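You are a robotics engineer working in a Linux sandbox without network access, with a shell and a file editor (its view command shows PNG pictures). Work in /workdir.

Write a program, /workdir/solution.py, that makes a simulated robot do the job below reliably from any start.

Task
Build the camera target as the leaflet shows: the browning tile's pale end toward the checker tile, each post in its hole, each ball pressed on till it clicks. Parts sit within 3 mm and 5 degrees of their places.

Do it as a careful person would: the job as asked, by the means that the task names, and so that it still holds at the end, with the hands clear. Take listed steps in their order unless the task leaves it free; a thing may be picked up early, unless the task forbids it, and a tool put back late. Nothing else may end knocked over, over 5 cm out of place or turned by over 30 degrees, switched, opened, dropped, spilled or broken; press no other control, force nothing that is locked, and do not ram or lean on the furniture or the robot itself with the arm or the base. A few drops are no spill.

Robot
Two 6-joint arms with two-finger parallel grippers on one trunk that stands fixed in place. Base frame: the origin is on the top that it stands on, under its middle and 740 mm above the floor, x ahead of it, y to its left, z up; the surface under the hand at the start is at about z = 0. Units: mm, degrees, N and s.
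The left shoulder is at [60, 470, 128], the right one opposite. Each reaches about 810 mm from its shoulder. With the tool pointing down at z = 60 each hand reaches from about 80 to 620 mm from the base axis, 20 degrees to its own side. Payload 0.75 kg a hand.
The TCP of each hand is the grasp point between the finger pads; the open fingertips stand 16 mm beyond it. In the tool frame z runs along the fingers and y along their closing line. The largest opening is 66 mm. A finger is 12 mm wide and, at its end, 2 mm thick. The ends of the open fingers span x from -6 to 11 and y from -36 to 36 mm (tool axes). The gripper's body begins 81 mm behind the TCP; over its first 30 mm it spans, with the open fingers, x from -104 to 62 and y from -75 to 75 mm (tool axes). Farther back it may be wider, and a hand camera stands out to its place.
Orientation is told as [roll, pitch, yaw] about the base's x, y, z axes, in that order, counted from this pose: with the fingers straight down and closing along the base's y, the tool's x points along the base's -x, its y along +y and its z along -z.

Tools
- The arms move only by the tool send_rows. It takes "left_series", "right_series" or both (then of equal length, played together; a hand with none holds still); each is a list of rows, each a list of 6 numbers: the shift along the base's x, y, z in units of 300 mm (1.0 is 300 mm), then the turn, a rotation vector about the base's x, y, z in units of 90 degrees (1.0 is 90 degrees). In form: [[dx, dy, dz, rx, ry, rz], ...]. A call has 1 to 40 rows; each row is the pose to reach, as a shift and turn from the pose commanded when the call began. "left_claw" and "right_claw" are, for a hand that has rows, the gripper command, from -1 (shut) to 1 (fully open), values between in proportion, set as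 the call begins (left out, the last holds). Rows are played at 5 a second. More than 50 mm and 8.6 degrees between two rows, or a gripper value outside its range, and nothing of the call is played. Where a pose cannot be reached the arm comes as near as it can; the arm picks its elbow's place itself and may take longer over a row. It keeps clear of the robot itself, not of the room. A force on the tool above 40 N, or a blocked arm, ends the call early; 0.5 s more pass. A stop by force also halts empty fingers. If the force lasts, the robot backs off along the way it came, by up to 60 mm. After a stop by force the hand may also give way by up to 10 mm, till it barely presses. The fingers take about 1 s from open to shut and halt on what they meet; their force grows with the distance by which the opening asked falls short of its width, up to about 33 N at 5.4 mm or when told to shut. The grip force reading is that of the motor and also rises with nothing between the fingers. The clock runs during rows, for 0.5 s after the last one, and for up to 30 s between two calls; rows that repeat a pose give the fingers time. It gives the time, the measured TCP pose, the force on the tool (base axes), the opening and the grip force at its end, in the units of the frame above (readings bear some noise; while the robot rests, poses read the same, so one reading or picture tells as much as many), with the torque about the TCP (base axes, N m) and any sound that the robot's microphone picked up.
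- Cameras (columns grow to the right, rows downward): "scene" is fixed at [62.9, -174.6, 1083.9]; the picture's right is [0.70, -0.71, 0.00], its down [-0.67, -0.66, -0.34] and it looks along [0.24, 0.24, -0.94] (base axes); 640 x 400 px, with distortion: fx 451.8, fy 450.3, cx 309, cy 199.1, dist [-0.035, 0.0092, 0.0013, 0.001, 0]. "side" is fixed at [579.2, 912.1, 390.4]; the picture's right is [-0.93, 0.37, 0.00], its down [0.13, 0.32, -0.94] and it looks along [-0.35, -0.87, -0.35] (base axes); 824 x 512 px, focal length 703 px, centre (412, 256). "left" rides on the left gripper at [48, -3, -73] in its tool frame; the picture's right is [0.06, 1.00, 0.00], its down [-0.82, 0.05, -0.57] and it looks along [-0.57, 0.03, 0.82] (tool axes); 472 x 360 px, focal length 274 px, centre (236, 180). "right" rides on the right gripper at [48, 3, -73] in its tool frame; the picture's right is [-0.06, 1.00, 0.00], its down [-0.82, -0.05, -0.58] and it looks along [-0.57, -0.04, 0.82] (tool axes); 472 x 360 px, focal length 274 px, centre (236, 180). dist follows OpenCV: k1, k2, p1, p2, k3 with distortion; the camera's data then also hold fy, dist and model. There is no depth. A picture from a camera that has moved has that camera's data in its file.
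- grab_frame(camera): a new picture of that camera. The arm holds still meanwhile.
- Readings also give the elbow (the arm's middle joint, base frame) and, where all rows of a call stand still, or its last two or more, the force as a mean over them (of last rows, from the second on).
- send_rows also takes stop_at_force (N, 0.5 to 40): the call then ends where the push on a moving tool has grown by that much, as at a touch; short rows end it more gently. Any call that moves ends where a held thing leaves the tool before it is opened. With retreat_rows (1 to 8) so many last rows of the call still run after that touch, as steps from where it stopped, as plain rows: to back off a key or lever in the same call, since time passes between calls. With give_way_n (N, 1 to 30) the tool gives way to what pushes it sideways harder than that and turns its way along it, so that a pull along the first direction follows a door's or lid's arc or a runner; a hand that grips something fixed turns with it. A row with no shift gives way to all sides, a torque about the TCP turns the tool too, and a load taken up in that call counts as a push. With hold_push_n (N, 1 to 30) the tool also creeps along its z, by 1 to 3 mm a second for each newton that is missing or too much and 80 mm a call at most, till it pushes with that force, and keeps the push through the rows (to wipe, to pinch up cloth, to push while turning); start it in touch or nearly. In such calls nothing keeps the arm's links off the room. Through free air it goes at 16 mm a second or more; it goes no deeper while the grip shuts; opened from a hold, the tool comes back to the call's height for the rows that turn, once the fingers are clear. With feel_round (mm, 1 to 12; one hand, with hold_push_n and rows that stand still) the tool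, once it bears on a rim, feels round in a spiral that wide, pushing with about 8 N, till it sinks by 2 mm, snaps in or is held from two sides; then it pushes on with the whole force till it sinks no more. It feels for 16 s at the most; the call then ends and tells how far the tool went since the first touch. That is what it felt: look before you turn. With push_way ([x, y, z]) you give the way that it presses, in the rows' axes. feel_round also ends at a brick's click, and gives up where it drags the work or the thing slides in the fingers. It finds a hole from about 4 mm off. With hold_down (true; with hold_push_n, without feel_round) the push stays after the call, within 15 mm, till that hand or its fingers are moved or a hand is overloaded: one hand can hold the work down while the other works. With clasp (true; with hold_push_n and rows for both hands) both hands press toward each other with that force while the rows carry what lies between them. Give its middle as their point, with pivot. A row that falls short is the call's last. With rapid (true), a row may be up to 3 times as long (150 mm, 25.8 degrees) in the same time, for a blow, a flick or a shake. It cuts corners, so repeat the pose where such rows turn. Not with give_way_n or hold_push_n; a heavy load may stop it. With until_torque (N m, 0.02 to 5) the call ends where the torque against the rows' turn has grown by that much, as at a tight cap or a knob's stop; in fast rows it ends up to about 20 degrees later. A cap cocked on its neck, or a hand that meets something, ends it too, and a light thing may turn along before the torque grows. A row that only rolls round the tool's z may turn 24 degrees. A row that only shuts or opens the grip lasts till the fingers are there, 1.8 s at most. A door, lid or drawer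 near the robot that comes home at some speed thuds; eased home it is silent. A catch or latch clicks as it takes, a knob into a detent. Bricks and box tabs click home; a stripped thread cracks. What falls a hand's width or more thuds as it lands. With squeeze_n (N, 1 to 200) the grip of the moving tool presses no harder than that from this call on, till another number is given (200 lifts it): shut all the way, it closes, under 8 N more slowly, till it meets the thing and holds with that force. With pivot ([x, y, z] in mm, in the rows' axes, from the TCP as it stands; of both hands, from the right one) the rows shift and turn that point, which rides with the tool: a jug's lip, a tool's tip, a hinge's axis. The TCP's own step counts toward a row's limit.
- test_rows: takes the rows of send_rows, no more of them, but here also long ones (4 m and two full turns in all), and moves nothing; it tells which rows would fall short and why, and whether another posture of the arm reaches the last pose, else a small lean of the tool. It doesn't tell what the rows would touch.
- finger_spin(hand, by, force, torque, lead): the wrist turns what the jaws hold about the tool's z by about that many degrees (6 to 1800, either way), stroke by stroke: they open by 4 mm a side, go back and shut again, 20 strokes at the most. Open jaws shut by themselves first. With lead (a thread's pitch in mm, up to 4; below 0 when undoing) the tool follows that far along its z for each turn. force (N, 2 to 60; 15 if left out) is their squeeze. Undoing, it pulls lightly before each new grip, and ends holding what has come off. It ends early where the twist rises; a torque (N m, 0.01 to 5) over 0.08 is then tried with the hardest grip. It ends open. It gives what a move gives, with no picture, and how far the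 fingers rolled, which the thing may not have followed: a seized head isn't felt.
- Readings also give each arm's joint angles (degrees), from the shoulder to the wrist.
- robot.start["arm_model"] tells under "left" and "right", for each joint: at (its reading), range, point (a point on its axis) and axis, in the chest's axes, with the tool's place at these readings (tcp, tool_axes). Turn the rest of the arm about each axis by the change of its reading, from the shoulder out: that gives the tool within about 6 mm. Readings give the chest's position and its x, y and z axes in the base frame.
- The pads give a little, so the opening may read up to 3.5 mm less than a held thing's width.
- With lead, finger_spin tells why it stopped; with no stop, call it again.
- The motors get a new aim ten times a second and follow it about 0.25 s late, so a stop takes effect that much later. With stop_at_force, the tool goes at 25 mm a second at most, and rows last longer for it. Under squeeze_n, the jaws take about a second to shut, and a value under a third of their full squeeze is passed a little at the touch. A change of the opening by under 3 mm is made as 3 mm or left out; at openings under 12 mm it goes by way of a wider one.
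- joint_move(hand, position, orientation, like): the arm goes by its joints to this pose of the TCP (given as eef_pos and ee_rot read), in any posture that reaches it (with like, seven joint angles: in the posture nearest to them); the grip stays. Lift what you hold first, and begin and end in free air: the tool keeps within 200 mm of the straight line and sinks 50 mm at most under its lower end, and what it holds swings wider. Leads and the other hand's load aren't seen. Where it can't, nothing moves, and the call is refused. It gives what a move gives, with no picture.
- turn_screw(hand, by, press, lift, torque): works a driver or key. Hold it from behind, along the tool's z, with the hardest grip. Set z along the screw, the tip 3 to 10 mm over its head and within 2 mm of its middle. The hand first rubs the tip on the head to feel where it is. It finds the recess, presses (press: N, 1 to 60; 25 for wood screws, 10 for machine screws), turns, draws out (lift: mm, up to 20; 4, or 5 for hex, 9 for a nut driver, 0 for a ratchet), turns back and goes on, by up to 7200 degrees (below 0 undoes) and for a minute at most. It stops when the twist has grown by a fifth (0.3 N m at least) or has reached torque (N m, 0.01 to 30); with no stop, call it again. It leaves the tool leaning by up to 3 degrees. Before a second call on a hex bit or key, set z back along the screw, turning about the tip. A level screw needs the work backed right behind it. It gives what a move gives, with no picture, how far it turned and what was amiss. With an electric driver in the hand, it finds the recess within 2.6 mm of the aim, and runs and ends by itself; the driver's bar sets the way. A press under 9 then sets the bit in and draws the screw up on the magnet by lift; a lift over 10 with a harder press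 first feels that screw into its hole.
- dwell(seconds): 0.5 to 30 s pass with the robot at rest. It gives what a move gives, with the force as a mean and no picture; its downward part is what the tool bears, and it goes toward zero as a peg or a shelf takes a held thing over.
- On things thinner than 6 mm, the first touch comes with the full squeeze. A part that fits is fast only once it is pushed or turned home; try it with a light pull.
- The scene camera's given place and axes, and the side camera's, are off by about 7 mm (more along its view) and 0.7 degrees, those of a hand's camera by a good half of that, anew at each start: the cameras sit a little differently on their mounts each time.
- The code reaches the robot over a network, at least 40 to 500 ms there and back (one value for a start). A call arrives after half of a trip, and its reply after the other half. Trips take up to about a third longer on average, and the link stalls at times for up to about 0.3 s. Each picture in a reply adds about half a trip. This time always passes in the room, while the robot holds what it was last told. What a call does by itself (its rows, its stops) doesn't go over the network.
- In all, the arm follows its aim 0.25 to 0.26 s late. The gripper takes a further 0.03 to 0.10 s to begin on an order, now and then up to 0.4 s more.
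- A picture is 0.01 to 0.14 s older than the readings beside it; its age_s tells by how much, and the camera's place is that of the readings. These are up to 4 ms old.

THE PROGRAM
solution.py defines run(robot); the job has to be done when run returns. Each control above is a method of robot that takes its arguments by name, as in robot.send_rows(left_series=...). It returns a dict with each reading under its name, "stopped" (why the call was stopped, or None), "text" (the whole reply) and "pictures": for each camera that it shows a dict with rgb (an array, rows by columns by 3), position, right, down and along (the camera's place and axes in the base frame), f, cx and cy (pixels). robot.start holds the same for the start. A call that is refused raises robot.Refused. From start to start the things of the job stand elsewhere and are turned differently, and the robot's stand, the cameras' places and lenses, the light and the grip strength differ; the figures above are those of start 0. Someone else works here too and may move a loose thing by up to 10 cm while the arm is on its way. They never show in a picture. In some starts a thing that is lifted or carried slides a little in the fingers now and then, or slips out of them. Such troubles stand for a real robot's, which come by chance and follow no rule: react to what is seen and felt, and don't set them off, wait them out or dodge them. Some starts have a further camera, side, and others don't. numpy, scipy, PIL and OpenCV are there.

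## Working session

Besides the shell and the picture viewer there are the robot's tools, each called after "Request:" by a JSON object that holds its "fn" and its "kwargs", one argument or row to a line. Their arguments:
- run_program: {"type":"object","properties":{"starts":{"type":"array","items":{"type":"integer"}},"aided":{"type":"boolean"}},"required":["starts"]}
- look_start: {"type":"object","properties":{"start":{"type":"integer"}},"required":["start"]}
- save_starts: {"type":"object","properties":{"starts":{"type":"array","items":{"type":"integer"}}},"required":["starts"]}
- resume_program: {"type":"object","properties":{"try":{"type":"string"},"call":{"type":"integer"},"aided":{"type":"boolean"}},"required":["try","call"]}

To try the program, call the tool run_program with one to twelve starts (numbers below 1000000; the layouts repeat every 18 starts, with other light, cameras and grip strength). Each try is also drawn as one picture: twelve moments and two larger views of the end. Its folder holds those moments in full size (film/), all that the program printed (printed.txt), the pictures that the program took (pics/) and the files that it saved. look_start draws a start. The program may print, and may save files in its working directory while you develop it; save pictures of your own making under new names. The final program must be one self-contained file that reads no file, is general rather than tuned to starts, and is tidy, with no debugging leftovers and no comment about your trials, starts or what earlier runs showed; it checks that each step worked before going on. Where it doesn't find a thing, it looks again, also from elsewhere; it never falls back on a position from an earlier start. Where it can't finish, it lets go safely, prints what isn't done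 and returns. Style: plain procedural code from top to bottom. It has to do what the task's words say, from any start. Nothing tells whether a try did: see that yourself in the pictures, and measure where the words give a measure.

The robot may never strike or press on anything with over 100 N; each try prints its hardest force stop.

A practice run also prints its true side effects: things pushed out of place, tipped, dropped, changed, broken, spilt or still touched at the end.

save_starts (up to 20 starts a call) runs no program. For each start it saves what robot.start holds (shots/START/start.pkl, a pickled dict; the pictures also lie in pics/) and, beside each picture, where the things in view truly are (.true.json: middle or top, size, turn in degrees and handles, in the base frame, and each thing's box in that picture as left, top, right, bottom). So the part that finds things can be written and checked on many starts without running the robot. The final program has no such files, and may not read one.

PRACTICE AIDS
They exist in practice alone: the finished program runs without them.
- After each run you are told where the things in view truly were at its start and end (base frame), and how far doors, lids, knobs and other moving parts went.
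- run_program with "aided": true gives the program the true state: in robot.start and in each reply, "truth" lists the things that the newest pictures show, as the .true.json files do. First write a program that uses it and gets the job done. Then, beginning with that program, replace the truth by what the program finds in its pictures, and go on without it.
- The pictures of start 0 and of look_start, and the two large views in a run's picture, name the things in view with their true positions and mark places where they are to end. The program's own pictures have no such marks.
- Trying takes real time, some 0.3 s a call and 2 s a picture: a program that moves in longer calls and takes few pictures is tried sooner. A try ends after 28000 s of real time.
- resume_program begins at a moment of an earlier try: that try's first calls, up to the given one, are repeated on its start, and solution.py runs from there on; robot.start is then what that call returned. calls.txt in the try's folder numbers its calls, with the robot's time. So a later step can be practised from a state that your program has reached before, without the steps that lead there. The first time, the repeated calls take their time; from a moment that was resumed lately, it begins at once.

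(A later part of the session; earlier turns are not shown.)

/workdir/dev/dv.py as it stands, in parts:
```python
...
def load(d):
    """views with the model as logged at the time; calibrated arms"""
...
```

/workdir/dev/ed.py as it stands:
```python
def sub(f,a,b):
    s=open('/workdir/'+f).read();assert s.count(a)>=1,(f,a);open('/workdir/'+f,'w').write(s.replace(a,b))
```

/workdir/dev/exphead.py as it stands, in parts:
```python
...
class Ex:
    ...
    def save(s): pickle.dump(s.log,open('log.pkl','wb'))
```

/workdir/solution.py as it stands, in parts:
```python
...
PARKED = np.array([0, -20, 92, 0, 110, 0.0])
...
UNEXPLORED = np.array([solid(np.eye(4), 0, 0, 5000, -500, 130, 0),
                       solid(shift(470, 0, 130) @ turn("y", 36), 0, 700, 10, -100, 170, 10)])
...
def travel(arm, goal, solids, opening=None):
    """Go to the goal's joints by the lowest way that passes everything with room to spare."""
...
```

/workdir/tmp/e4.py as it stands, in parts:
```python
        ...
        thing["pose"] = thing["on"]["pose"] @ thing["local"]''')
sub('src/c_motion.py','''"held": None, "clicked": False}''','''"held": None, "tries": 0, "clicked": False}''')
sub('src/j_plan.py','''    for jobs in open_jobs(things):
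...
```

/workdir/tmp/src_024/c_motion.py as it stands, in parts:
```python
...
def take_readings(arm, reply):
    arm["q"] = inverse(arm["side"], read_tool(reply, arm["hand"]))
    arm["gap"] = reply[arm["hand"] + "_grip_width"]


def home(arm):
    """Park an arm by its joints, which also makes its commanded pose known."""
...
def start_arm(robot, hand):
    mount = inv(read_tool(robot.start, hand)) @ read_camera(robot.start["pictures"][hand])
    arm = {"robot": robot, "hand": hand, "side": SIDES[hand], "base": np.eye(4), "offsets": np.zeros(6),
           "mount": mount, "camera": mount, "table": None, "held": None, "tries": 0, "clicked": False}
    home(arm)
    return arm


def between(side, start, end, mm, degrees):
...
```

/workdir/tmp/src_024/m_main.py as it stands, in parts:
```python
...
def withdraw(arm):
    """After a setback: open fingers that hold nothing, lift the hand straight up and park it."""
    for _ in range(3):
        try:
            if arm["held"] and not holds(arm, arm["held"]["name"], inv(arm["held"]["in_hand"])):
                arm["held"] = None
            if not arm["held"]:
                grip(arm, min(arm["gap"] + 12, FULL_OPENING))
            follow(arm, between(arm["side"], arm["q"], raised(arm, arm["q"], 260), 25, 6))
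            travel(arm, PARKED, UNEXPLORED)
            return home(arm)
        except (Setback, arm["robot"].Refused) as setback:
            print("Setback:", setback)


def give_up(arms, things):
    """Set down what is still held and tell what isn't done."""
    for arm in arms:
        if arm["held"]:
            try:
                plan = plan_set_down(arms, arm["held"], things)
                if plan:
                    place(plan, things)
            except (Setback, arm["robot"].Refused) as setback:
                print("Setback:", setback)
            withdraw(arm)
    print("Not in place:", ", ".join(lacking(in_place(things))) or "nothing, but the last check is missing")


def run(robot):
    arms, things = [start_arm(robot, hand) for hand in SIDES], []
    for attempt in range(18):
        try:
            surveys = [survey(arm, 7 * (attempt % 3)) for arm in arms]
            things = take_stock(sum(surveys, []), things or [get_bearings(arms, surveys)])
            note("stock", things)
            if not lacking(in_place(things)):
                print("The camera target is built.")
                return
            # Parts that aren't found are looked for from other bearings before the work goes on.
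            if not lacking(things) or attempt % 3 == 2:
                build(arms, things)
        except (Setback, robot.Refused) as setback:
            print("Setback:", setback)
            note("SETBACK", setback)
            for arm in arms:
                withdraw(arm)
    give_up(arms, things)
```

```bash
cd /workdir; python - <<'E'
import sys;sys.path.insert(0,'dev')
from ed import sub
sub('src/c_motion.py','''           "mount": mount, "camera": mount, "table": None, "held": None, "tries": 0, "clicked": False}
    home(arm)
    return arm
''','''           "mount": mount, "camera": mount, "table": None, "held": None, "tries": 0, "clicked": False}
    take_readings(arm, robot.start)
    arm["aim"], arm["trim"] = arm["q"], np.zeros(6)
    return arm
''')
sub('src/m_main.py','''            travel(arm, PARKED, UNEXPLORED)
            return home(arm)
''','''            travel(arm, PARKED, UNEXPLORED)
            return
''')
sub('src/m_main.py','''        try:
            surveys = [''','''        try:
            for arm in arms:
                home(arm)
            surveys = [''')
E
dev/mk.sh; python dev/final.py solution.py; tail -75 solution.py; grep -n "note\|truth\|open(\|pickle" solution.py; python - <<'E'
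import pickle,glob,importlib.util
spec=importlib.util.spec_from_file_location('s','/workdir/solution.py');s=importlib.util.module_from_spec(spec);spec.loader.exec_module(s)
class R: pass
for f in sorted(glob.glob('/workdir/shots/*/start.pkl'))[:4]:
    r=R();r.start=pickle.load(open(f,'rb'))
    print([s.start_arm(r,h)['q'].round(1).tolist() for h in s.SIDES])
E
```

```text
unused top []
unused in checker_outline {'eye'}
unused in browning_outline {'eye'}
unused in learn_camera {'eye'}
1589 lines
        del thing["on"]
        raise Setback(f"the {name} doesn't sit right")
    carry_along(things)


# ---------------------------------------------------------------- the job

def build(arms, things):
    """Move parts till none is left that can be moved to its place."""
    last = None
    for _ in range(30):
        plan = next_plan(arms, things)
        if last and not (plan and plan["arm"] is last):
            travel(last, PARKED, solids_of(things))
        if not plan:
            return
        last = plan["arm"]
        if not last["held"]:
            pick(plan, things)
        try:
            if held_as_planned(plan):
                place(plan, things)
        except Misfit as misfit:
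            print("Setback:", misfit)
    raise Setback("the parts have been moved too often")


def withdraw(arm):
    """After a setback: open fingers that hold nothing, lift the hand straight up and park it."""
    for _ in range(3):
        try:
            if arm["held"] and not holds(arm, arm["held"]["name"], inv(arm["held"]["in_hand"])):
                arm["held"] = None
            if not arm["held"]:
                grip(arm, min(arm["gap"] + 12, FULL_OPENING))
            follow(arm, between(arm["side"], arm["q"], raised(arm, arm["q"], 260), 25, 6))
            travel(arm, PARKED, UNEXPLORED)
            return
        except (Setback, arm["robot"].Refused) as setback:
            print("Setback:", setback)


def give_up(arms, things):
    """Set down what is still held and tell what isn't done."""
    for arm in arms:
        if arm["held"]:
            try:
                plan = plan_set_down(arms, arm["held"], things)
                if plan:
                    place(plan, things)
            except (Setback, arm["robot"].Refused) as setback:
                print("Setback:", setback)
            withdraw(arm)
    print("Not in place:", ", ".join(lacking(in_place(things))) or "nothing, but the last check is missing")


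def run(robot):
    arms, things = [start_arm(robot, hand) for hand in SIDES], []
    for attempt in range(18):
        try:
            for arm in arms:
                home(arm)
            surveys = [survey(arm, 7 * (attempt % 3)) for arm in arms]
            things = take_stock(sum(surveys, []), things or [get_bearings(arms, surveys)])
            if not lacking(in_place(things)):
                print("The camera target is built.")
                return
            # Parts that aren't found are looked for from other bearings before the work goes on.
            if not lacking(things) or attempt % 3 == 2:
                build(arms, things)
        except (Setback, robot.Refused) as setback:
            print("Setback:", setback)
            for arm in arms:
                withdraw(arm)
    give_up(arms, things)
[[48.8, -4.7, 78.8, -0.0, 106.9, 48.7], [63.6, 36.0, 39.1, 0.1, 106.3, 63.1]]
[[14.9, -20.1, 95.4, -0.1, 105.6, 14.9], [0.1, -3.7, 99.3, -0.1, 85.5, 0.2]]
[[16.7, -14.6, 103.9, -0.1, 91.7, 16.7], [0.1, -3.7, 99.5, -0.1, 85.4, 0.3]]
[[39.0, 1.5, 80.8, -0.0, 98.7, 39.0], [62.7, 34.6, 32.9, 0.0, 113.7, 62.2]]
```

Request:
{"fn": "run_program", "kwargs": {
  "starts": [200,201,202,203,204,205,206,207,208,209,210,211],
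  "aided": false
}}

```text
start 200: the program ran to its end; ended at 742 s after 481 calls; force stops 0; side effects: none; picture: runs/026_start200/film.png
truly, at the start (base frame, mm): target plate middle [355.0, -49.0, 13.0], turned -93.0 degrees; checker tile middle [272.0, -534.0, 8.0], turned 104.0 degrees; browning tile middle [359.0, -435.0, 8.0], turned -73.0 degrees; red post middle [187.0, 348.0, 13.0], turned -1.0 degrees; blue post middle [372.0, 175.0, 51.0], turned 144.0 degrees; green post middle [168.0, 92.0, 44.0], turned 38.0 degrees; yellow post middle [398.0, 336.0, 36.0], turned -3.0 degrees; purple post middle [468.0, 216.0, 29.0], turned -126.0 degrees; marker ball middle [323.0, -333.0, 14.0], turned -45.0 degrees; marker ball middle [399.0, -327.0, 14.0], turned -117.0 degrees; marker ball middle [163.0, -8.0, 14.0], turned 151.0 degrees; marker ball middle [374.0, -241.0, 14.0], turned 140.0 degrees; marker ball middle [142.0, -246.0, 14.0], turned 83.0 degrees; post block middle [300.0, 230.0, 10.0], turned -90.0 degrees; peg strip middle [250.0, -350.0, 7.0], turned -90.0 degrees; leaflet middle [563.0, -332.0, 133.0], turned -91.0 degrees
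truly, at the end (base frame, mm): target plate middle [355.0, -49.0, 13.0], turned -93.0 degrees; checker tile middle [309.0, 11.0, 30.0], turned -93.0 degrees; browning tile middle [303.0, -94.0, 30.0], turned -93.0 degrees; red post middle [422.0, 38.0, 67.0], turned -26.0 degrees; blue post middle [415.0, -83.0, 59.0], turned 32.0 degrees; green post middle [412.0, -142.0, 52.0], turned -46.0 degrees; yellow post middle [369.0, -19.0, 44.0], turned -32.0 degrees; purple post middle [363.0, -139.0, 37.0], turned -81.0 degrees; marker ball middle [422.0, 38.0, 131.0], turned -123.0 degrees; marker ball middle [415.0, -83.0, 116.0], turned -135.0 degrees; marker ball middle [412.0, -142.0, 101.0], turned 118.0 degrees; marker ball middle [369.0, -19.0, 86.0], turned 154.0 degrees; marker ball middle [363.0, -139.0, 72.0], turned 49.0 degrees; peg strip middle [250.0, -350.0, 7.0], turned -90.0 degrees; leaflet middle [563.0, -332.0, 133.0], turned -91.0 degrees; post block middle [300.0, 230.0, 10.0], turned -90.0 degrees
The camera target is built.

start 201: the program ran to its end; ended at 702 s after 481 calls; force stops 0; side effects: none; picture: runs/026_start201/film.png
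truly, at the start (base frame, mm): target plate middle [354.0, 4.0, 13.0], turned -91.0 degrees; checker tile middle [455.0, -232.0, 8.0], turned -174.0 degrees; browning tile middle [202.0, -174.0, 8.0], turned -107.0 degrees; red post middle [423.0, 224.0, 13.0], turned 7.0 degrees; blue post middle [521.0, 274.0, 51.0], turned 63.0 degrees; green post middle [451.0, 330.0, 44.0], turned 71.0 degrees; yellow post middle [212.0, -24.0, 36.0], turned 120.0 degrees; purple post middle [542.0, 140.0, 29.0], turned -137.0 degrees; marker ball middle [173.0, 50.0, 14.0], turned -70.0 degrees; marker ball middle [304.0, -494.0, 14.0], turned -86.0 degrees; marker ball middle [516.0, 23.0, 14.0], turned 50.0 degrees; marker ball middle [369.0, -238.0, 14.0], turned -30.0 degrees; marker ball middle [371.0, -378.0, 14.0], turned 175.0 degrees; peg strip middle [300.0, -300.0, 7.0], turned -90.0 degrees; post block middle [350.0, 280.0, 10.0], turned -90.0 degrees; leaflet middle [625.0, -274.0, 133.0], turned -89.0 degrees
truly, at the end (base frame, mm): target plate middle [354.0, 4.0, 13.0], turned -91.0 degrees; checker tile middle [305.0, 64.0, 30.0], turned -91.0 degrees; browning tile middle [303.0, -43.0, 30.0], turned -91.0 degrees; red post middle [417.0, 94.0, 67.0], turned -31.0 degrees; blue post middle [415.0, -26.0, 59.0], turned 34.0 degrees; green post middle [414.0, -87.0, 52.0], turned 133.0 degrees; yellow post middle [366.0, 34.0, 44.0], turned 164.0 degrees; purple post middle [364.0, -85.0, 37.0], turned -165.0 degrees; marker ball middle [364.0, -85.0, 72.0], turned -101.0 degrees; marker ball middle [417.0, 94.0, 131.0], turned -178.0 degrees; marker ball middle [366.0, 34.0, 86.0], turned 35.0 degrees; marker ball middle [414.0, -87.0, 101.0], turned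 -18.0 degrees; marker ball middle [415.0, -26.0, 116.0], turned 70.0 degrees; peg strip middle [300.0, -300.0, 7.0], turned -90.0 degrees; post block middle [350.0, 280.0, 10.0], turned -90.0 degrees
The camera target is built.

start 202: the program ran to its end; ended at 850 s after 487 calls; force stops 0; side effects: none; picture: runs/026_start202/film.png
truly, at the start (base frame, mm): target plate middle [355.0, 1.0, 13.0], turned -91.0 degrees; checker tile middle [339.0, -239.0, 8.0], turned 159.0 degrees; browning tile middle [377.0, -364.0, 8.0], turned -126.0 degrees; red post middle [408.0, 413.0, 13.0], turned -132.0 degrees; blue post middle [162.0, 36.0, 51.0], turned -143.0 degrees; green post middle [486.0, 25.0, 44.0], turned 18.0 degrees; yellow post middle [494.0, 287.0, 36.0], turned 106.0 degrees; purple post middle [398.0, 202.0, 29.0], turned 22.0 degrees; marker ball middle [212.0, -495.0, 14.0], turned 94.0 degrees; marker ball middle [249.0, -402.0, 22.0], turned -17.0 degrees; marker ball middle [175.0, -70.0, 14.0], turned 154.0 degrees; marker ball middle [308.0, -150.0, 14.0], turned -85.0 degrees; marker ball middle [76.0, -264.0, 14.0], turned -73.0 degrees; post block middle [300.0, 280.0, 10.0], turned -90.0 degrees; peg strip middle [247.0, -337.0, 7.0], turned -88.0 degrees; leaflet middle [565.0, -307.0, 133.0], turned -91.0 degrees
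truly, at the end (base frame, mm): target plate middle [355.0, 1.0, 13.0], turned -91.0 degrees; checker tile middle [306.0, 59.0, 30.0], turned 89.0 degrees; browning tile middle [305.0, -47.0, 30.0], turned -91.0 degrees; red post middle [419.0, 90.0, 67.0], turned -17.0 degrees; blue post middle [417.0, -30.0, 59.0], turned -155.0 degrees; green post middle [415.0, -90.0, 52.0], turned 48.0 degrees; yellow post middle [368.0, 31.0, 44.0], turned 75.0 degrees; purple post middle [366.0, -89.0, 37.0], turned -103.0 degrees; marker ball middle [419.0, 90.0, 131.0], turned 18.0 degrees; marker ball middle [366.0, -89.0, 72.0], turned -22.0 degrees; marker ball middle [415.0, -90.0, 101.0], turned 122.0 degrees; marker ball middle [417.0, -30.0, 116.0], turned -85.0 degrees; marker ball middle [368.0, 31.0, 86.0], turned -104.0 degrees; peg strip middle [247.0, -337.0, 7.0], turned -88.0 degrees; post block middle [300.0, 280.0, 10.0], turned -90.0 degrees; leaflet middle [565.0, -307.0, 133.0], turned -91.0 degrees
The camera target is built.

start 203: the program ran to its end; ended at 898 s after 490 calls; force stops 0; side effects: none; picture: runs/026_start203/film.png
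truly, at the start (base frame, mm): target plate middle [250.0, 90.0, 13.0], turned 69.0 degrees; checker tile middle [453.0, -145.0, 8.0], turned 79.0 degrees; browning tile middle [392.0, -339.0, 8.0], turned -165.0 degrees; red post middle [181.0, 295.0, 13.0], turned 29.0 degrees; blue post middle [338.0, 578.0, 51.0], turned 139.0 degrees; green post middle [530.0, 184.0, 44.0], turned 119.0 degrees; yellow post middle [555.0, 353.0, 36.0], turned -16.0 degrees; purple post middle [471.0, 309.0, 29.0], turned -40.0 degrees; marker ball middle [161.0, -367.0, 14.0], turned -170.0 degrees; marker ball middle [442.0, -31.0, 14.0], turned -17.0 degrees; marker ball middle [240.0, -143.0, 14.0], turned -143.0 degrees; marker ball middle [76.0, -127.0, 14.0], turned -112.0 degrees; marker ball middle [349.0, -128.0, 14.0], turned -59.0 degrees; peg strip middle [300.0, -200.0, 7.0], turned -90.0 degrees; post block middle [350.0, 380.0, 10.0], turned -90.0 degrees; leaflet middle [620.0, -184.0, 133.0], turned -92.0 degrees
truly, at the end (base frame, mm): target plate middle [251.0, 90.0, 13.0], turned 69.0 degrees; checker tile middle [276.0, 17.0, 30.0], turned 69.0 degrees; browning tile middle [315.0, 116.0, 30.0], turned 69.0 degrees; red post middle [160.0, 28.0, 67.0], turned 54.0 degrees; blue post middle [204.0, 140.0, 59.0], turned 38.0 degrees; green post middle [226.0, 196.0, 52.0], turned 104.0 degrees; yellow post middle [229.0, 65.0, 44.0], turned -66.0 degrees; purple post middle [272.0, 177.0, 37.0], turned -75.0 degrees; marker ball middle [226.0, 196.0, 101.0], turned 4.0 degrees; marker ball middle [160.0, 28.0, 131.0], turned 22.0 degrees; marker ball middle [272.0, 177.0, 72.0], turned 135.0 degrees; marker ball middle [229.0, 65.0, 86.0], turned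 -88.0 degrees; marker ball middle [204.0, 140.0, 116.0], turned -156.0 degrees; post block middle [350.0, 380.0, 10.0], turned -90.0 degrees; peg strip middle [300.0, -200.0, 7.0], turned -90.0 degrees
The camera target is built.

start 204: the program ran to its end; ended at 711 s after 475 calls; force stops 0; side effects: none; picture: runs/026_start204/film.png
truly, at the start (base frame, mm): target plate middle [296.0, -21.0, 13.0], turned -88.0 degrees; checker tile middle [320.0, -238.0, 8.0], turned 43.0 degrees; browning tile middle [38.0, -125.0, 8.0], turned -5.0 degrees; red post middle [149.0, 343.0, 13.0], turned 86.0 degrees; blue post middle [345.0, 140.0, 51.0], turned 147.0 degrees; green post middle [157.0, 228.0, 44.0], turned 30.0 degrees; yellow post middle [410.0, 178.0, 36.0], turned 154.0 degrees; purple post middle [160.0, 114.0, 29.0], turned 14.0 degrees; marker ball middle [330.0, -467.0, 14.0], turned -52.0 degrees; marker ball middle [338.0, -380.0, 14.0], turned -98.0 degrees; marker ball middle [271.0, -330.0, 14.0], turned 145.0 degrees; marker ball middle [307.0, -520.0, 14.0], turned 36.0 degrees; marker ball middle [130.0, -80.0, 14.0], turned -51.0 degrees; post block middle [250.0, 280.0, 10.0], turned -90.0 degrees; leaflet middle [506.0, -280.0, 133.0], turned -89.0 degrees; peg strip middle [200.0, -300.0, 7.0], turned -90.0 degrees
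truly, at the end (base frame, mm): target plate middle [296.0, -21.0, 13.0], turned -88.0 degrees; checker tile middle [244.0, 35.0, 30.0], turned 92.0 degrees; browning tile middle [248.0, -71.0, 30.0], turned -88.0 degrees; red post middle [355.0, 71.0, 67.0], turned -44.0 degrees; blue post middle [359.0, -49.0, 59.0], turned 130.0 degrees; green post middle [362.0, -109.0, 52.0], turned -75.0 degrees; yellow post middle [307.0, 10.0, 44.0], turned 172.0 degrees; purple post middle [311.0, -110.0, 37.0], turned -3.0 degrees; marker ball middle [359.0, -49.0, 116.0], turned -49.0 degrees; marker ball middle [307.0, 10.0, 86.0], turned -80.0 degrees; marker ball middle [362.0, -109.0, 101.0], turned 162.0 degrees; marker ball middle [355.0, 71.0, 131.0], turned -142.0 degrees; marker ball middle [311.0, -110.0, 72.0], turned -78.0 degrees; leaflet middle [506.0, -280.0, 133.0], turned -89.0 degrees; peg strip middle [200.0, -300.0, 7.0], turned -90.0 degrees; post block middle [250.0, 280.0, 10.0], turned -90.0 degrees
The camera target is built.

start 205: the program ran to its end; ended at 785 s after 513 calls; force stops 0; side effects: none; picture: runs/026_start205/film.png
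truly, at the start (base frame, mm): target plate middle [384.0, 88.0, 13.0], turned -85.0 degrees; checker tile middle [453.0, -116.0, 8.0], turned 68.0 degrees; browning tile middle [452.0, -201.0, 8.0], turned 1.0 degrees; red post middle [296.0, 577.0, 13.0], turned -66.0 degrees; blue post middle [132.0, 239.0, 51.0], turned 155.0 degrees; green post middle [446.0, 406.0, 44.0], turned 132.0 degrees; yellow post middle [276.0, 359.0, 36.0], turned 117.0 degrees; purple post middle [267.0, 290.0, 29.0], turned 58.0 degrees; marker ball middle [486.0, -348.0, 14.0], turned -165.0 degrees; marker ball middle [340.0, -360.0, 14.0], turned -2.0 degrees; marker ball middle [236.0, -168.0, 14.0], turned 60.0 degrees; marker ball middle [226.0, -100.0, 14.0], turned 90.0 degrees; marker ball middle [104.0, -311.0, 14.0], turned 132.0 degrees; peg strip middle [300.0, -200.0, 7.0], turned -90.0 degrees; post block middle [350.0, 380.0, 10.0], turned -90.0 degrees; leaflet middle [624.0, -184.0, 133.0], turned -90.0 degrees
truly, at the end (base frame, mm): target plate middle [384.0, 88.0, 13.0], turned -85.0 degrees; checker tile middle [328.0, 141.0, 30.0], turned 95.0 degrees; browning tile middle [338.0, 36.0, 30.0], turned -85.0 degrees; red post middle [437.0, 183.0, 67.0], turned -25.0 degrees; blue post middle [448.0, 64.0, 59.0], turned -170.0 degrees; green post middle [453.0, 4.0, 52.0], turned 108.0 degrees; yellow post middle [393.0, 118.0, 44.0], turned 121.0 degrees; purple post middle [404.0, 0.0, 37.0], turned -72.0 degrees; marker ball middle [448.0, 64.0, 116.0], turned -97.0 degrees; marker ball middle [437.0, 183.0, 131.0], turned 121.0 degrees; marker ball middle [453.0, 4.0, 101.0], turned -70.0 degrees; marker ball middle [393.0, 118.0, 86.0], turned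 127.0 degrees; marker ball middle [404.0, 0.0, 72.0], turned -103.0 degrees; post block middle [350.0, 380.0, 10.0], turned -90.0 degrees; peg strip middle [300.0, -200.0, 7.0], turned -90.0 degrees
The camera target is built.

start 206: the program ran to its end; ended at 724 s after 477 calls; force stops 0; side effects: none; picture: runs/026_start206/film.png
truly, at the start (base frame, mm): target plate middle [333.0, -7.0, 13.0], turned 5.0 degrees; checker tile middle [411.0, -182.0, 8.0], turned 12.0 degrees; browning tile middle [445.0, -407.0, 8.0], turned -74.0 degrees; red post middle [495.0, 296.0, 13.0], turned -16.0 degrees; blue post middle [338.0, 178.0, 51.0], turned 18.0 degrees; green post middle [248.0, 287.0, 44.0], turned 178.0 degrees; yellow post middle [277.0, 129.0, 36.0], turned 22.0 degrees; purple post middle [373.0, 526.0, 29.0], turned -86.0 degrees; marker ball middle [379.0, -290.0, 14.0], turned 120.0 degrees; marker ball middle [292.0, -261.0, 22.0], turned 6.0 degrees; marker ball middle [220.0, -310.0, 14.0], turned 156.0 degrees; marker ball middle [377.0, -362.0, 14.0], turned 114.0 degrees; marker ball middle [188.0, -397.0, 14.0], turned -24.0 degrees; peg strip middle [300.0, -250.0, 7.0], turned -90.0 degrees; post block middle [350.0, 330.0, 10.0], turned -90.0 degrees; leaflet middle [627.0, -173.0, 133.0], turned -90.0 degrees
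truly, at the end (base frame, mm): target plate middle [333.0, -7.0, 13.0], turned 5.0 degrees; checker tile middle [279.0, -62.0, 30.0], turned 4.0 degrees; browning tile middle [385.0, -53.0, 30.0], turned 5.0 degrees; red post middle [238.0, 47.0, 67.0], turned 130.0 degrees; blue post middle [357.0, 57.0, 59.0], turned 19.0 degrees; green post middle [417.0, 62.0, 52.0], turned 167.0 degrees; yellow post middle [302.0, 2.0, 44.0], turned 9.0 degrees; purple post middle [421.0, 12.0, 37.0], turned -157.0 degrees; marker ball middle [417.0, 62.0, 101.0], turned -121.0 degrees; marker ball middle [421.0, 12.0, 72.0], turned 123.0 degrees; marker ball middle [357.0, 57.0, 116.0], turned 8.0 degrees; marker ball middle [238.0, 47.0, 131.0], turned 33.0 degrees; marker ball middle [302.0, 2.0, 86.0], turned -125.0 degrees; post block middle [350.0, 330.0, 10.0], turned -90.0 degrees; peg strip middle [300.0, -250.0, 7.0], turned -90.0 degrees
The camera target is built.

start 207: the program ran to its end; ended at 735 s after 494 calls; force stops 0; side effects: none; picture: runs/026_start207/film.png
truly, at the start (base frame, mm): target plate middle [353.0, 167.0, 13.0], turned -90.0 degrees; checker tile middle [212.0, -79.0, 8.0], turned -72.0 degrees; browning tile middle [194.0, -304.0, 8.0], turned 24.0 degrees; red post middle [269.0, 448.0, 13.0], turned -3.0 degrees; blue post middle [502.0, 459.0, 51.0], turned -81.0 degrees; green post middle [299.0, 617.0, 44.0], turned -57.0 degrees; yellow post middle [454.0, 369.0, 36.0], turned -16.0 degrees; purple post middle [454.0, 527.0, 29.0], turned 122.0 degrees; marker ball middle [176.0, -202.0, 14.0], turned 117.0 degrees; marker ball middle [163.0, 151.0, 14.0], turned 131.0 degrees; marker ball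 middle [389.0, 14.0, 14.0], turned -113.0 degrees; marker ball middle [434.0, -48.0, 14.0], turned 112.0 degrees; marker ball middle [415.0, -198.0, 14.0], turned 97.0 degrees; post block middle [350.0, 430.0, 10.0], turned -90.0 degrees; peg strip middle [300.0, -150.0, 7.0], turned -90.0 degrees; leaflet middle [608.0, -128.0, 133.0], turned -89.0 degrees
truly, at the end (base frame, mm): target plate middle [353.0, 167.0, 13.0], turned -90.0 degrees; checker tile middle [303.0, 225.0, 30.0], turned -90.0 degrees; browning tile middle [303.0, 119.0, 30.0], turned -90.0 degrees; red post middle [415.0, 258.0, 67.0], turned -44.0 degrees; blue post middle [415.0, 138.0, 59.0], turned -115.0 degrees; green post middle [414.0, 77.0, 52.0], turned -103.0 degrees; yellow post middle [364.0, 197.0, 44.0], turned -31.0 degrees; purple post middle [365.0, 77.0, 37.0], turned 60.0 degrees; marker ball middle [365.0, 77.0, 72.0], turned -138.0 degrees; marker ball middle [414.0, 77.0, 101.0], turned 161.0 degrees; marker ball middle [415.0, 138.0, 116.0], turned -99.0 degrees; marker ball middle [364.0, 197.0, 86.0], turned 22.0 degrees; marker ball middle [415.0, 258.0, 131.0], turned -173.0 degrees; post block middle [350.0, 430.0, 10.0], turned -90.0 degrees
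The camera target is built.

start 208: the program ran to its end; ended at 745 s after 535 calls; force stops 0; side effects: none; picture: runs/026_start208/film.png
truly, at the start (base frame, mm): target plate middle [374.0, 129.0, 13.0], turned -91.0 degrees; checker tile middle [412.0, -101.0, 8.0], turned -129.0 degrees; browning tile middle [336.0, -340.0, 8.0], turned -34.0 degrees; red post middle [432.0, 461.0, 16.0], turned 100.0 degrees; blue post middle [546.0, 332.0, 51.0], turned -7.0 degrees; green post middle [223.0, 488.0, 44.0], turned 143.0 degrees; yellow post middle [182.0, 94.0, 36.0], turned 122.0 degrees; purple post middle [418.0, 594.0, 29.0], turned -45.0 degrees; marker ball middle [284.0, 283.0, 14.0], turned 76.0 degrees; marker ball middle [145.0, -66.0, 14.0], turned 124.0 degrees; marker ball middle [134.0, -263.0, 14.0], turned -33.0 degrees; marker ball middle [237.0, -140.0, 14.0], turned 17.0 degrees; marker ball middle [108.0, 101.0, 14.0], turned -41.0 degrees; post block middle [350.0, 430.0, 10.0], turned -90.0 degrees; peg strip middle [300.0, -150.0, 7.0], turned -90.0 degrees
truly, at the end (base frame, mm): target plate middle [374.0, 129.0, 13.0], turned -91.0 degrees; checker tile middle [325.0, 187.0, 30.0], turned -91.0 degrees; browning tile middle [324.0, 81.0, 30.0], turned -91.0 degrees; red post middle [438.0, 218.0, 67.0], turned 14.0 degrees; blue post middle [436.0, 97.0, 59.0], turned -36.0 degrees; green post middle [435.0, 37.0, 52.0], turned 91.0 degrees; yellow post middle [387.0, 158.0, 44.0], turned 166.0 degrees; purple post middle [385.0, 38.0, 37.0], turned -115.0 degrees; marker ball middle [438.0, 218.0, 131.0], turned 149.0 degrees; marker ball middle [436.0, 97.0, 116.0], turned 169.0 degrees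; marker ball middle [385.0, 38.0, 72.0], turned -49.0 degrees; marker ball middle [387.0, 158.0, 86.0], turned 46.0 degrees; marker ball middle [435.0, 37.0, 101.0], turned 3.0 degrees; post block middle [350.0, 430.0, 10.0], turned -90.0 degrees
Setback: the ball won't go into its place
The camera target is built.

start 209: the program ran to its end; ended at 955 s after 504 calls; force stops 0; side effects: none; picture: runs/026_start209/film.png
truly, at the start (base frame, mm): target plate middle [382.0, 114.0, 13.0], turned -93.0 degrees; checker tile middle [413.0, -339.0, 8.0], turned 71.0 degrees; browning tile middle [312.0, -425.0, 8.0], turned 125.0 degrees; red post middle [477.0, 319.0, 12.0], turned 97.0 degrees; blue post middle [546.0, 211.0, 51.0], turned 149.0 degrees; green post middle [204.0, 307.0, 44.0], turned 72.0 degrees; yellow post middle [214.0, 204.0, 36.0], turned -169.0 degrees; purple post middle [266.0, 344.0, 29.0], turned 145.0 degrees; marker ball middle [210.0, 141.0, 14.0], turned -138.0 degrees; marker ball middle [441.0, -43.0, 14.0], turned -12.0 degrees; marker ball middle [151.0, -179.0, 14.0], turned -78.0 degrees; marker ball middle [164.0, 5.0, 14.0], turned -19.0 degrees; marker ball middle [223.0, -74.0, 14.0], turned 173.0 degrees; peg strip middle [300.0, -200.0, 7.0], turned -90.0 degrees; post block middle [350.0, 380.0, 10.0], turned -90.0 degrees; leaflet middle [617.0, -187.0, 133.0], turned -90.0 degrees
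truly, at the end (base frame, mm): target plate middle [382.0, 114.0, 13.0], turned -93.0 degrees; checker tile middle [334.0, 174.0, 30.0], turned 87.0 degrees; browning tile middle [329.0, 69.0, 30.0], turned -93.0 degrees; red post middle [448.0, 200.0, 67.0], turned -48.0 degrees; blue post middle [442.0, 81.0, 59.0], turned 131.0 degrees; green post middle [439.0, 20.0, 52.0], turned 94.0 degrees; yellow post middle [395.0, 143.0, 44.0], turned -136.0 degrees; purple post middle [389.0, 23.0, 37.0], turned -129.0 degrees; marker ball middle [448.0, 200.0, 131.0], turned -97.0 degrees; marker ball middle [442.0, 81.0, 116.0], turned -47.0 degrees; marker ball middle [389.0, 23.0, 72.0], turned 54.0 degrees; marker ball middle [439.0, 20.0, 101.0], turned 23.0 degrees; marker ball middle [395.0, 143.0, 86.0], turned -160.0 degrees; post block middle [350.0, 380.0, 10.0], turned -90.0 degrees; peg strip middle [300.0, -200.0, 7.0], turned -90.0 degrees
The camera target is built.

start 210: the program ran to its end; ended at 737 s after 493 calls; force stops 0; side effects: none; picture: runs/026_start210/film.png
truly, at the start (base frame, mm): target plate middle [334.0, -30.0, 13.0], turned 88.0 degrees; checker tile middle [124.0, -63.0, 8.0], turned -24.0 degrees; browning tile middle [379.0, -306.0, 8.0], turned -164.0 degrees; red post middle [223.0, 284.0, 16.0], turned -90.0 degrees; blue post middle [101.0, 33.0, 51.0], turned 73.0 degrees; green post middle [152.0, 110.0, 44.0], turned -65.0 degrees; yellow post middle [519.0, 303.0, 36.0], turned 67.0 degrees; purple post middle [194.0, 364.0, 29.0], turned -63.0 degrees; marker ball middle [337.0, -396.0, 14.0], turned -145.0 degrees; marker ball middle [141.0, -252.0, 14.0], turned -82.0 degrees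; marker ball middle [250.0, -487.0, 14.0], turned 92.0 degrees; marker ball middle [200.0, 27.0, 14.0], turned -83.0 degrees; marker ball middle [148.0, -350.0, 14.0], turned -23.0 degrees; peg strip middle [250.0, -300.0, 7.0], turned -90.0 degrees; leaflet middle [564.0, -263.0, 133.0], turned -87.0 degrees; post block middle [305.0, 287.0, 10.0], turned -89.0 degrees
truly, at the end (base frame, mm): target plate middle [334.0, -30.0, 13.0], turned 88.0 degrees; checker tile middle [381.0, -89.0, 30.0], turned -92.0 degrees; browning tile middle [385.0, 17.0, 30.0], turned 88.0 degrees; red post middle [269.0, -117.0, 67.0], turned 55.0 degrees; blue post middle [274.0, 3.0, 59.0], turned 105.0 degrees; green post middle [275.0, 63.0, 52.0], turned -37.0 degrees; yellow post middle [321.0, -59.0, 44.0], turned 36.0 degrees; purple post middle [326.0, 61.0, 37.0], turned -79.0 degrees; marker ball middle [275.0, 63.0, 101.0], turned -88.0 degrees; marker ball middle [321.0, -59.0, 86.0], turned -99.0 degrees; marker ball middle [274.0, 3.0, 116.0], turned 165.0 degrees; marker ball middle [269.0, -117.0, 131.0], turned 134.0 degrees; marker ball middle [326.0, 61.0, 72.0], turned 126.0 degrees; post block middle [305.0, 287.0, 10.0], turned -89.0 degrees; peg strip middle [250.0, -300.0, 7.0], turned -90.0 degrees; leaflet middle [564.0, -263.0, 133.0], turned -87.0 degrees
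The camera target is built.

start 211: the program ran to its end; ended at 763 s after 509 calls; force stops 0; side effects: none; picture: runs/026_start211/film.png
truly, at the start (base frame, mm): target plate middle [311.0, -6.0, 13.0], turned -88.0 degrees; checker tile middle [169.0, -191.0, 8.0], turned -60.0 degrees; browning tile middle [234.0, -517.0, 8.0], turned -133.0 degrees; red post middle [474.0, 62.0, 13.0], turned -42.0 degrees; blue post middle [442.0, 270.0, 51.0], turned 130.0 degrees; green post middle [265.0, 484.0, 44.0], turned 108.0 degrees; yellow post middle [124.0, 244.0, 36.0], turned 76.0 degrees; purple post middle [196.0, 401.0, 13.0], turned -72.0 degrees; marker ball middle [153.0, -98.0, 14.0], turned -34.0 degrees; marker ball middle [328.0, -172.0, 14.0], turned 126.0 degrees; marker ball middle [162.0, -302.0, 14.0], turned 153.0 degrees; marker ball middle [323.0, -269.0, 14.0], turned -38.0 degrees; marker ball middle [375.0, -196.0, 14.0], turned -28.0 degrees; post block middle [297.0, 294.0, 10.0], turned -86.0 degrees; peg strip middle [250.0, -300.0, 7.0], turned -90.0 degrees; leaflet middle [556.0, -267.0, 133.0], turned -93.0 degrees
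truly, at the end (base frame, mm): target plate middle [311.0, -6.0, 13.0], turned -88.0 degrees; checker tile middle [259.0, 49.0, 30.0], turned -88.0 degrees; browning tile middle [263.0, -56.0, 30.0], turned -88.0 degrees; red post middle [370.0, 86.0, 67.0], turned -43.0 degrees; blue post middle [374.0, -34.0, 59.0], turned 105.0 degrees; green post middle [376.0, -94.0, 52.0], turned 157.0 degrees; yellow post middle [322.0, 24.0, 44.0], turned 93.0 degrees; purple post middle [326.0, -96.0, 37.0], turned 32.0 degrees; marker ball middle [326.0, -96.0, 72.0], turned -62.0 degrees; marker ball middle [374.0, -34.0, 116.0], turned 68.0 degrees; marker ball middle [322.0, 24.0, 86.0], turned 6.0 degrees; marker ball middle [370.0, 86.0, 131.0], turned -125.0 degrees; marker ball middle [376.0, -94.0, 101.0], turned 19.0 degrees; post block middle [297.0, 294.0, 10.0], turned -86.0 degrees; peg strip middle [250.0, -300.0, 7.0], turned -90.0 degrees; leaflet middle [556.0, -267.0, 133.0], turned -93.0 degrees
The camera target is built.
```

```bash
cd /workdir; cmp solution.py runs/026_start200/solution.py && echo same; ls runs/026_start208 runs/026_start208/film; for d in runs/026_start*; do echo "$d clicks=$(grep -ci 'snap\|click' $d/calls.txt) thuds=$(grep -ci thud $d/calls.txt)"; done; sed -n 100,103p runs/026_start208/calls.txt | cut -c1-200
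cat > tmp/meas.py <<'E'
import numpy as np
# plate x,y,yaw | checker x,y,yaw | browning x,y,yaw | red, blue, green, yellow, purple x,y
T={200:[355,-49,-93,309,11,-93,303,-94,-93,422,38,415,-83,412,-142,369,-19,363,-139],
201:[354,4,-91,305,64,-91,303,-43,-91,417,94,415,-26,414,-87,366,34,364,-85],
202:[355,1,-91,306,59,89,305,-47,-91,419,90,417,-30,415,-90,368,31,366,-89],
203:[251,90,69,276,17,69,315,116,69,160,28,204,140,226,196,229,65,272,177],
204:[296,-21,-88,244,35,92,248,-71,-88,355,71,359,-49,362,-109,307,10,311,-110],
205:[384,88,-85,328,141,95,338,36,-85,437,183,448,64,453,4,393,118,404,0],
206:[333,-7,5,279,-62,4,385,-53,5,238,47,357,57,417,62,302,2,421,12],
207:[353,167,-90,303,225,-90,303,119,-90,415,258,415,138,414,77,364,197,365,77],
208:[374,129,-91,325,187,-91,324,81,-91,438,218,436,97,435,37,387,158,385,38],
209:[382,114,-93,334,174,87,329,69,-93,448,200,442,81,439,20,395,143,389,23],
210:[334,-30,88,381,-89,-92,385,17,88,269,-117,274,3,275,63,321,-59,326,61],
211:[311,-6,-88,259,49,-88,263,-56,-88,370,86,374,-34,376,-94,322,24,326,-96]}
W=np.array([(-58,-50),(48,-50),(-90,62),(30,62),(90,62),(-30,12),(90,12)])
for s,t in T.items():
    a=np.radians(t[2]);R=np.array([[np.cos(a),-np.sin(a)],[np.sin(a),np.cos(a)]])
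    P=np.array([t[3:5],t[6:8]]+[t[i:i+2] for i in range(9,19,2)])
    e=np.linalg.norm((P-t[:2])@R-W,axis=1)
    print(s,'worst %.1f mm'%e.max(),'checker %d deg'%((t[5]-t[2]+90)%180-90),'browning %d deg'%((t[8]-t[2]+180)%360-180))
E
python tmp/meas.py
python - <<'E'
from PIL import Image
ims=[Image.open(f'/workdir/runs/026_start{s}/film.png').crop((0,600,640,1000)) for s in (200,203,206,208,210,211)]
o=Image.new('RGB',(1920,800))
for i,m in enumerate(ims): o.paste(m,(640*(i%3),400*(i//3)))
o.save('/workdir/tmp/ends.png')
E
```

```text
same
runs/026_start208:
calls.txt
film
film.png
pics
printed.txt
solution.py

runs/026_start208/film:
00_0s.png
01_24s.png
02_68s.png
03_102s.png
04_163s.png
05_205s.png
06_254s.png
07_316s.png
08_390s.png
09_493s.png
10_610s.png
11_745s.png
runs/026_start200 clicks=0 thuds=0
runs/026_start201 clicks=0 thuds=0
runs/026_start202 clicks=0 thuds=0
runs/026_start203 clicks=0 thuds=0
runs/026_start204 clicks=0 thuds=0
runs/026_start205 clicks=0 thuds=0
runs/026_start206 clicks=0 thuds=0
runs/026_start207 clicks=0 thuds=0
runs/026_start208 clicks=0 thuds=0
runs/026_start209 clicks=0 thuds=0
runs/026_start210 clicks=0 thuds=0
runs/026_start211 clicks=0 thuds=0
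100 195.6 s send_rows
101 196.6 s send_rows
102 198.6 s send_rows
103 199.9 s send_rows
200 worst 1.0 mm checker 0 deg browning 0 deg
201 worst 1.3 mm checker 0 deg browning 0 deg
202 worst 1.2 mm checker 0 deg browning 0 deg
203 worst 1.3 mm checker 0 deg browning 0 deg
204 worst 0.9 mm checker 0 deg browning 0 deg
205 worst 1.2 mm checker 0 deg browning 0 deg
206 worst 1.0 mm checker -1 deg browning 0 deg
207 worst 1.0 mm checker 0 deg browning 0 deg
208 worst 1.2 mm checker 0 deg browning 0 deg
209 worst 1.2 mm checker 0 deg browning 0 deg
210 worst 1.3 mm checker 0 deg browning 0 deg
211 worst 1.2 mm checker 0 deg browning 0 deg
```

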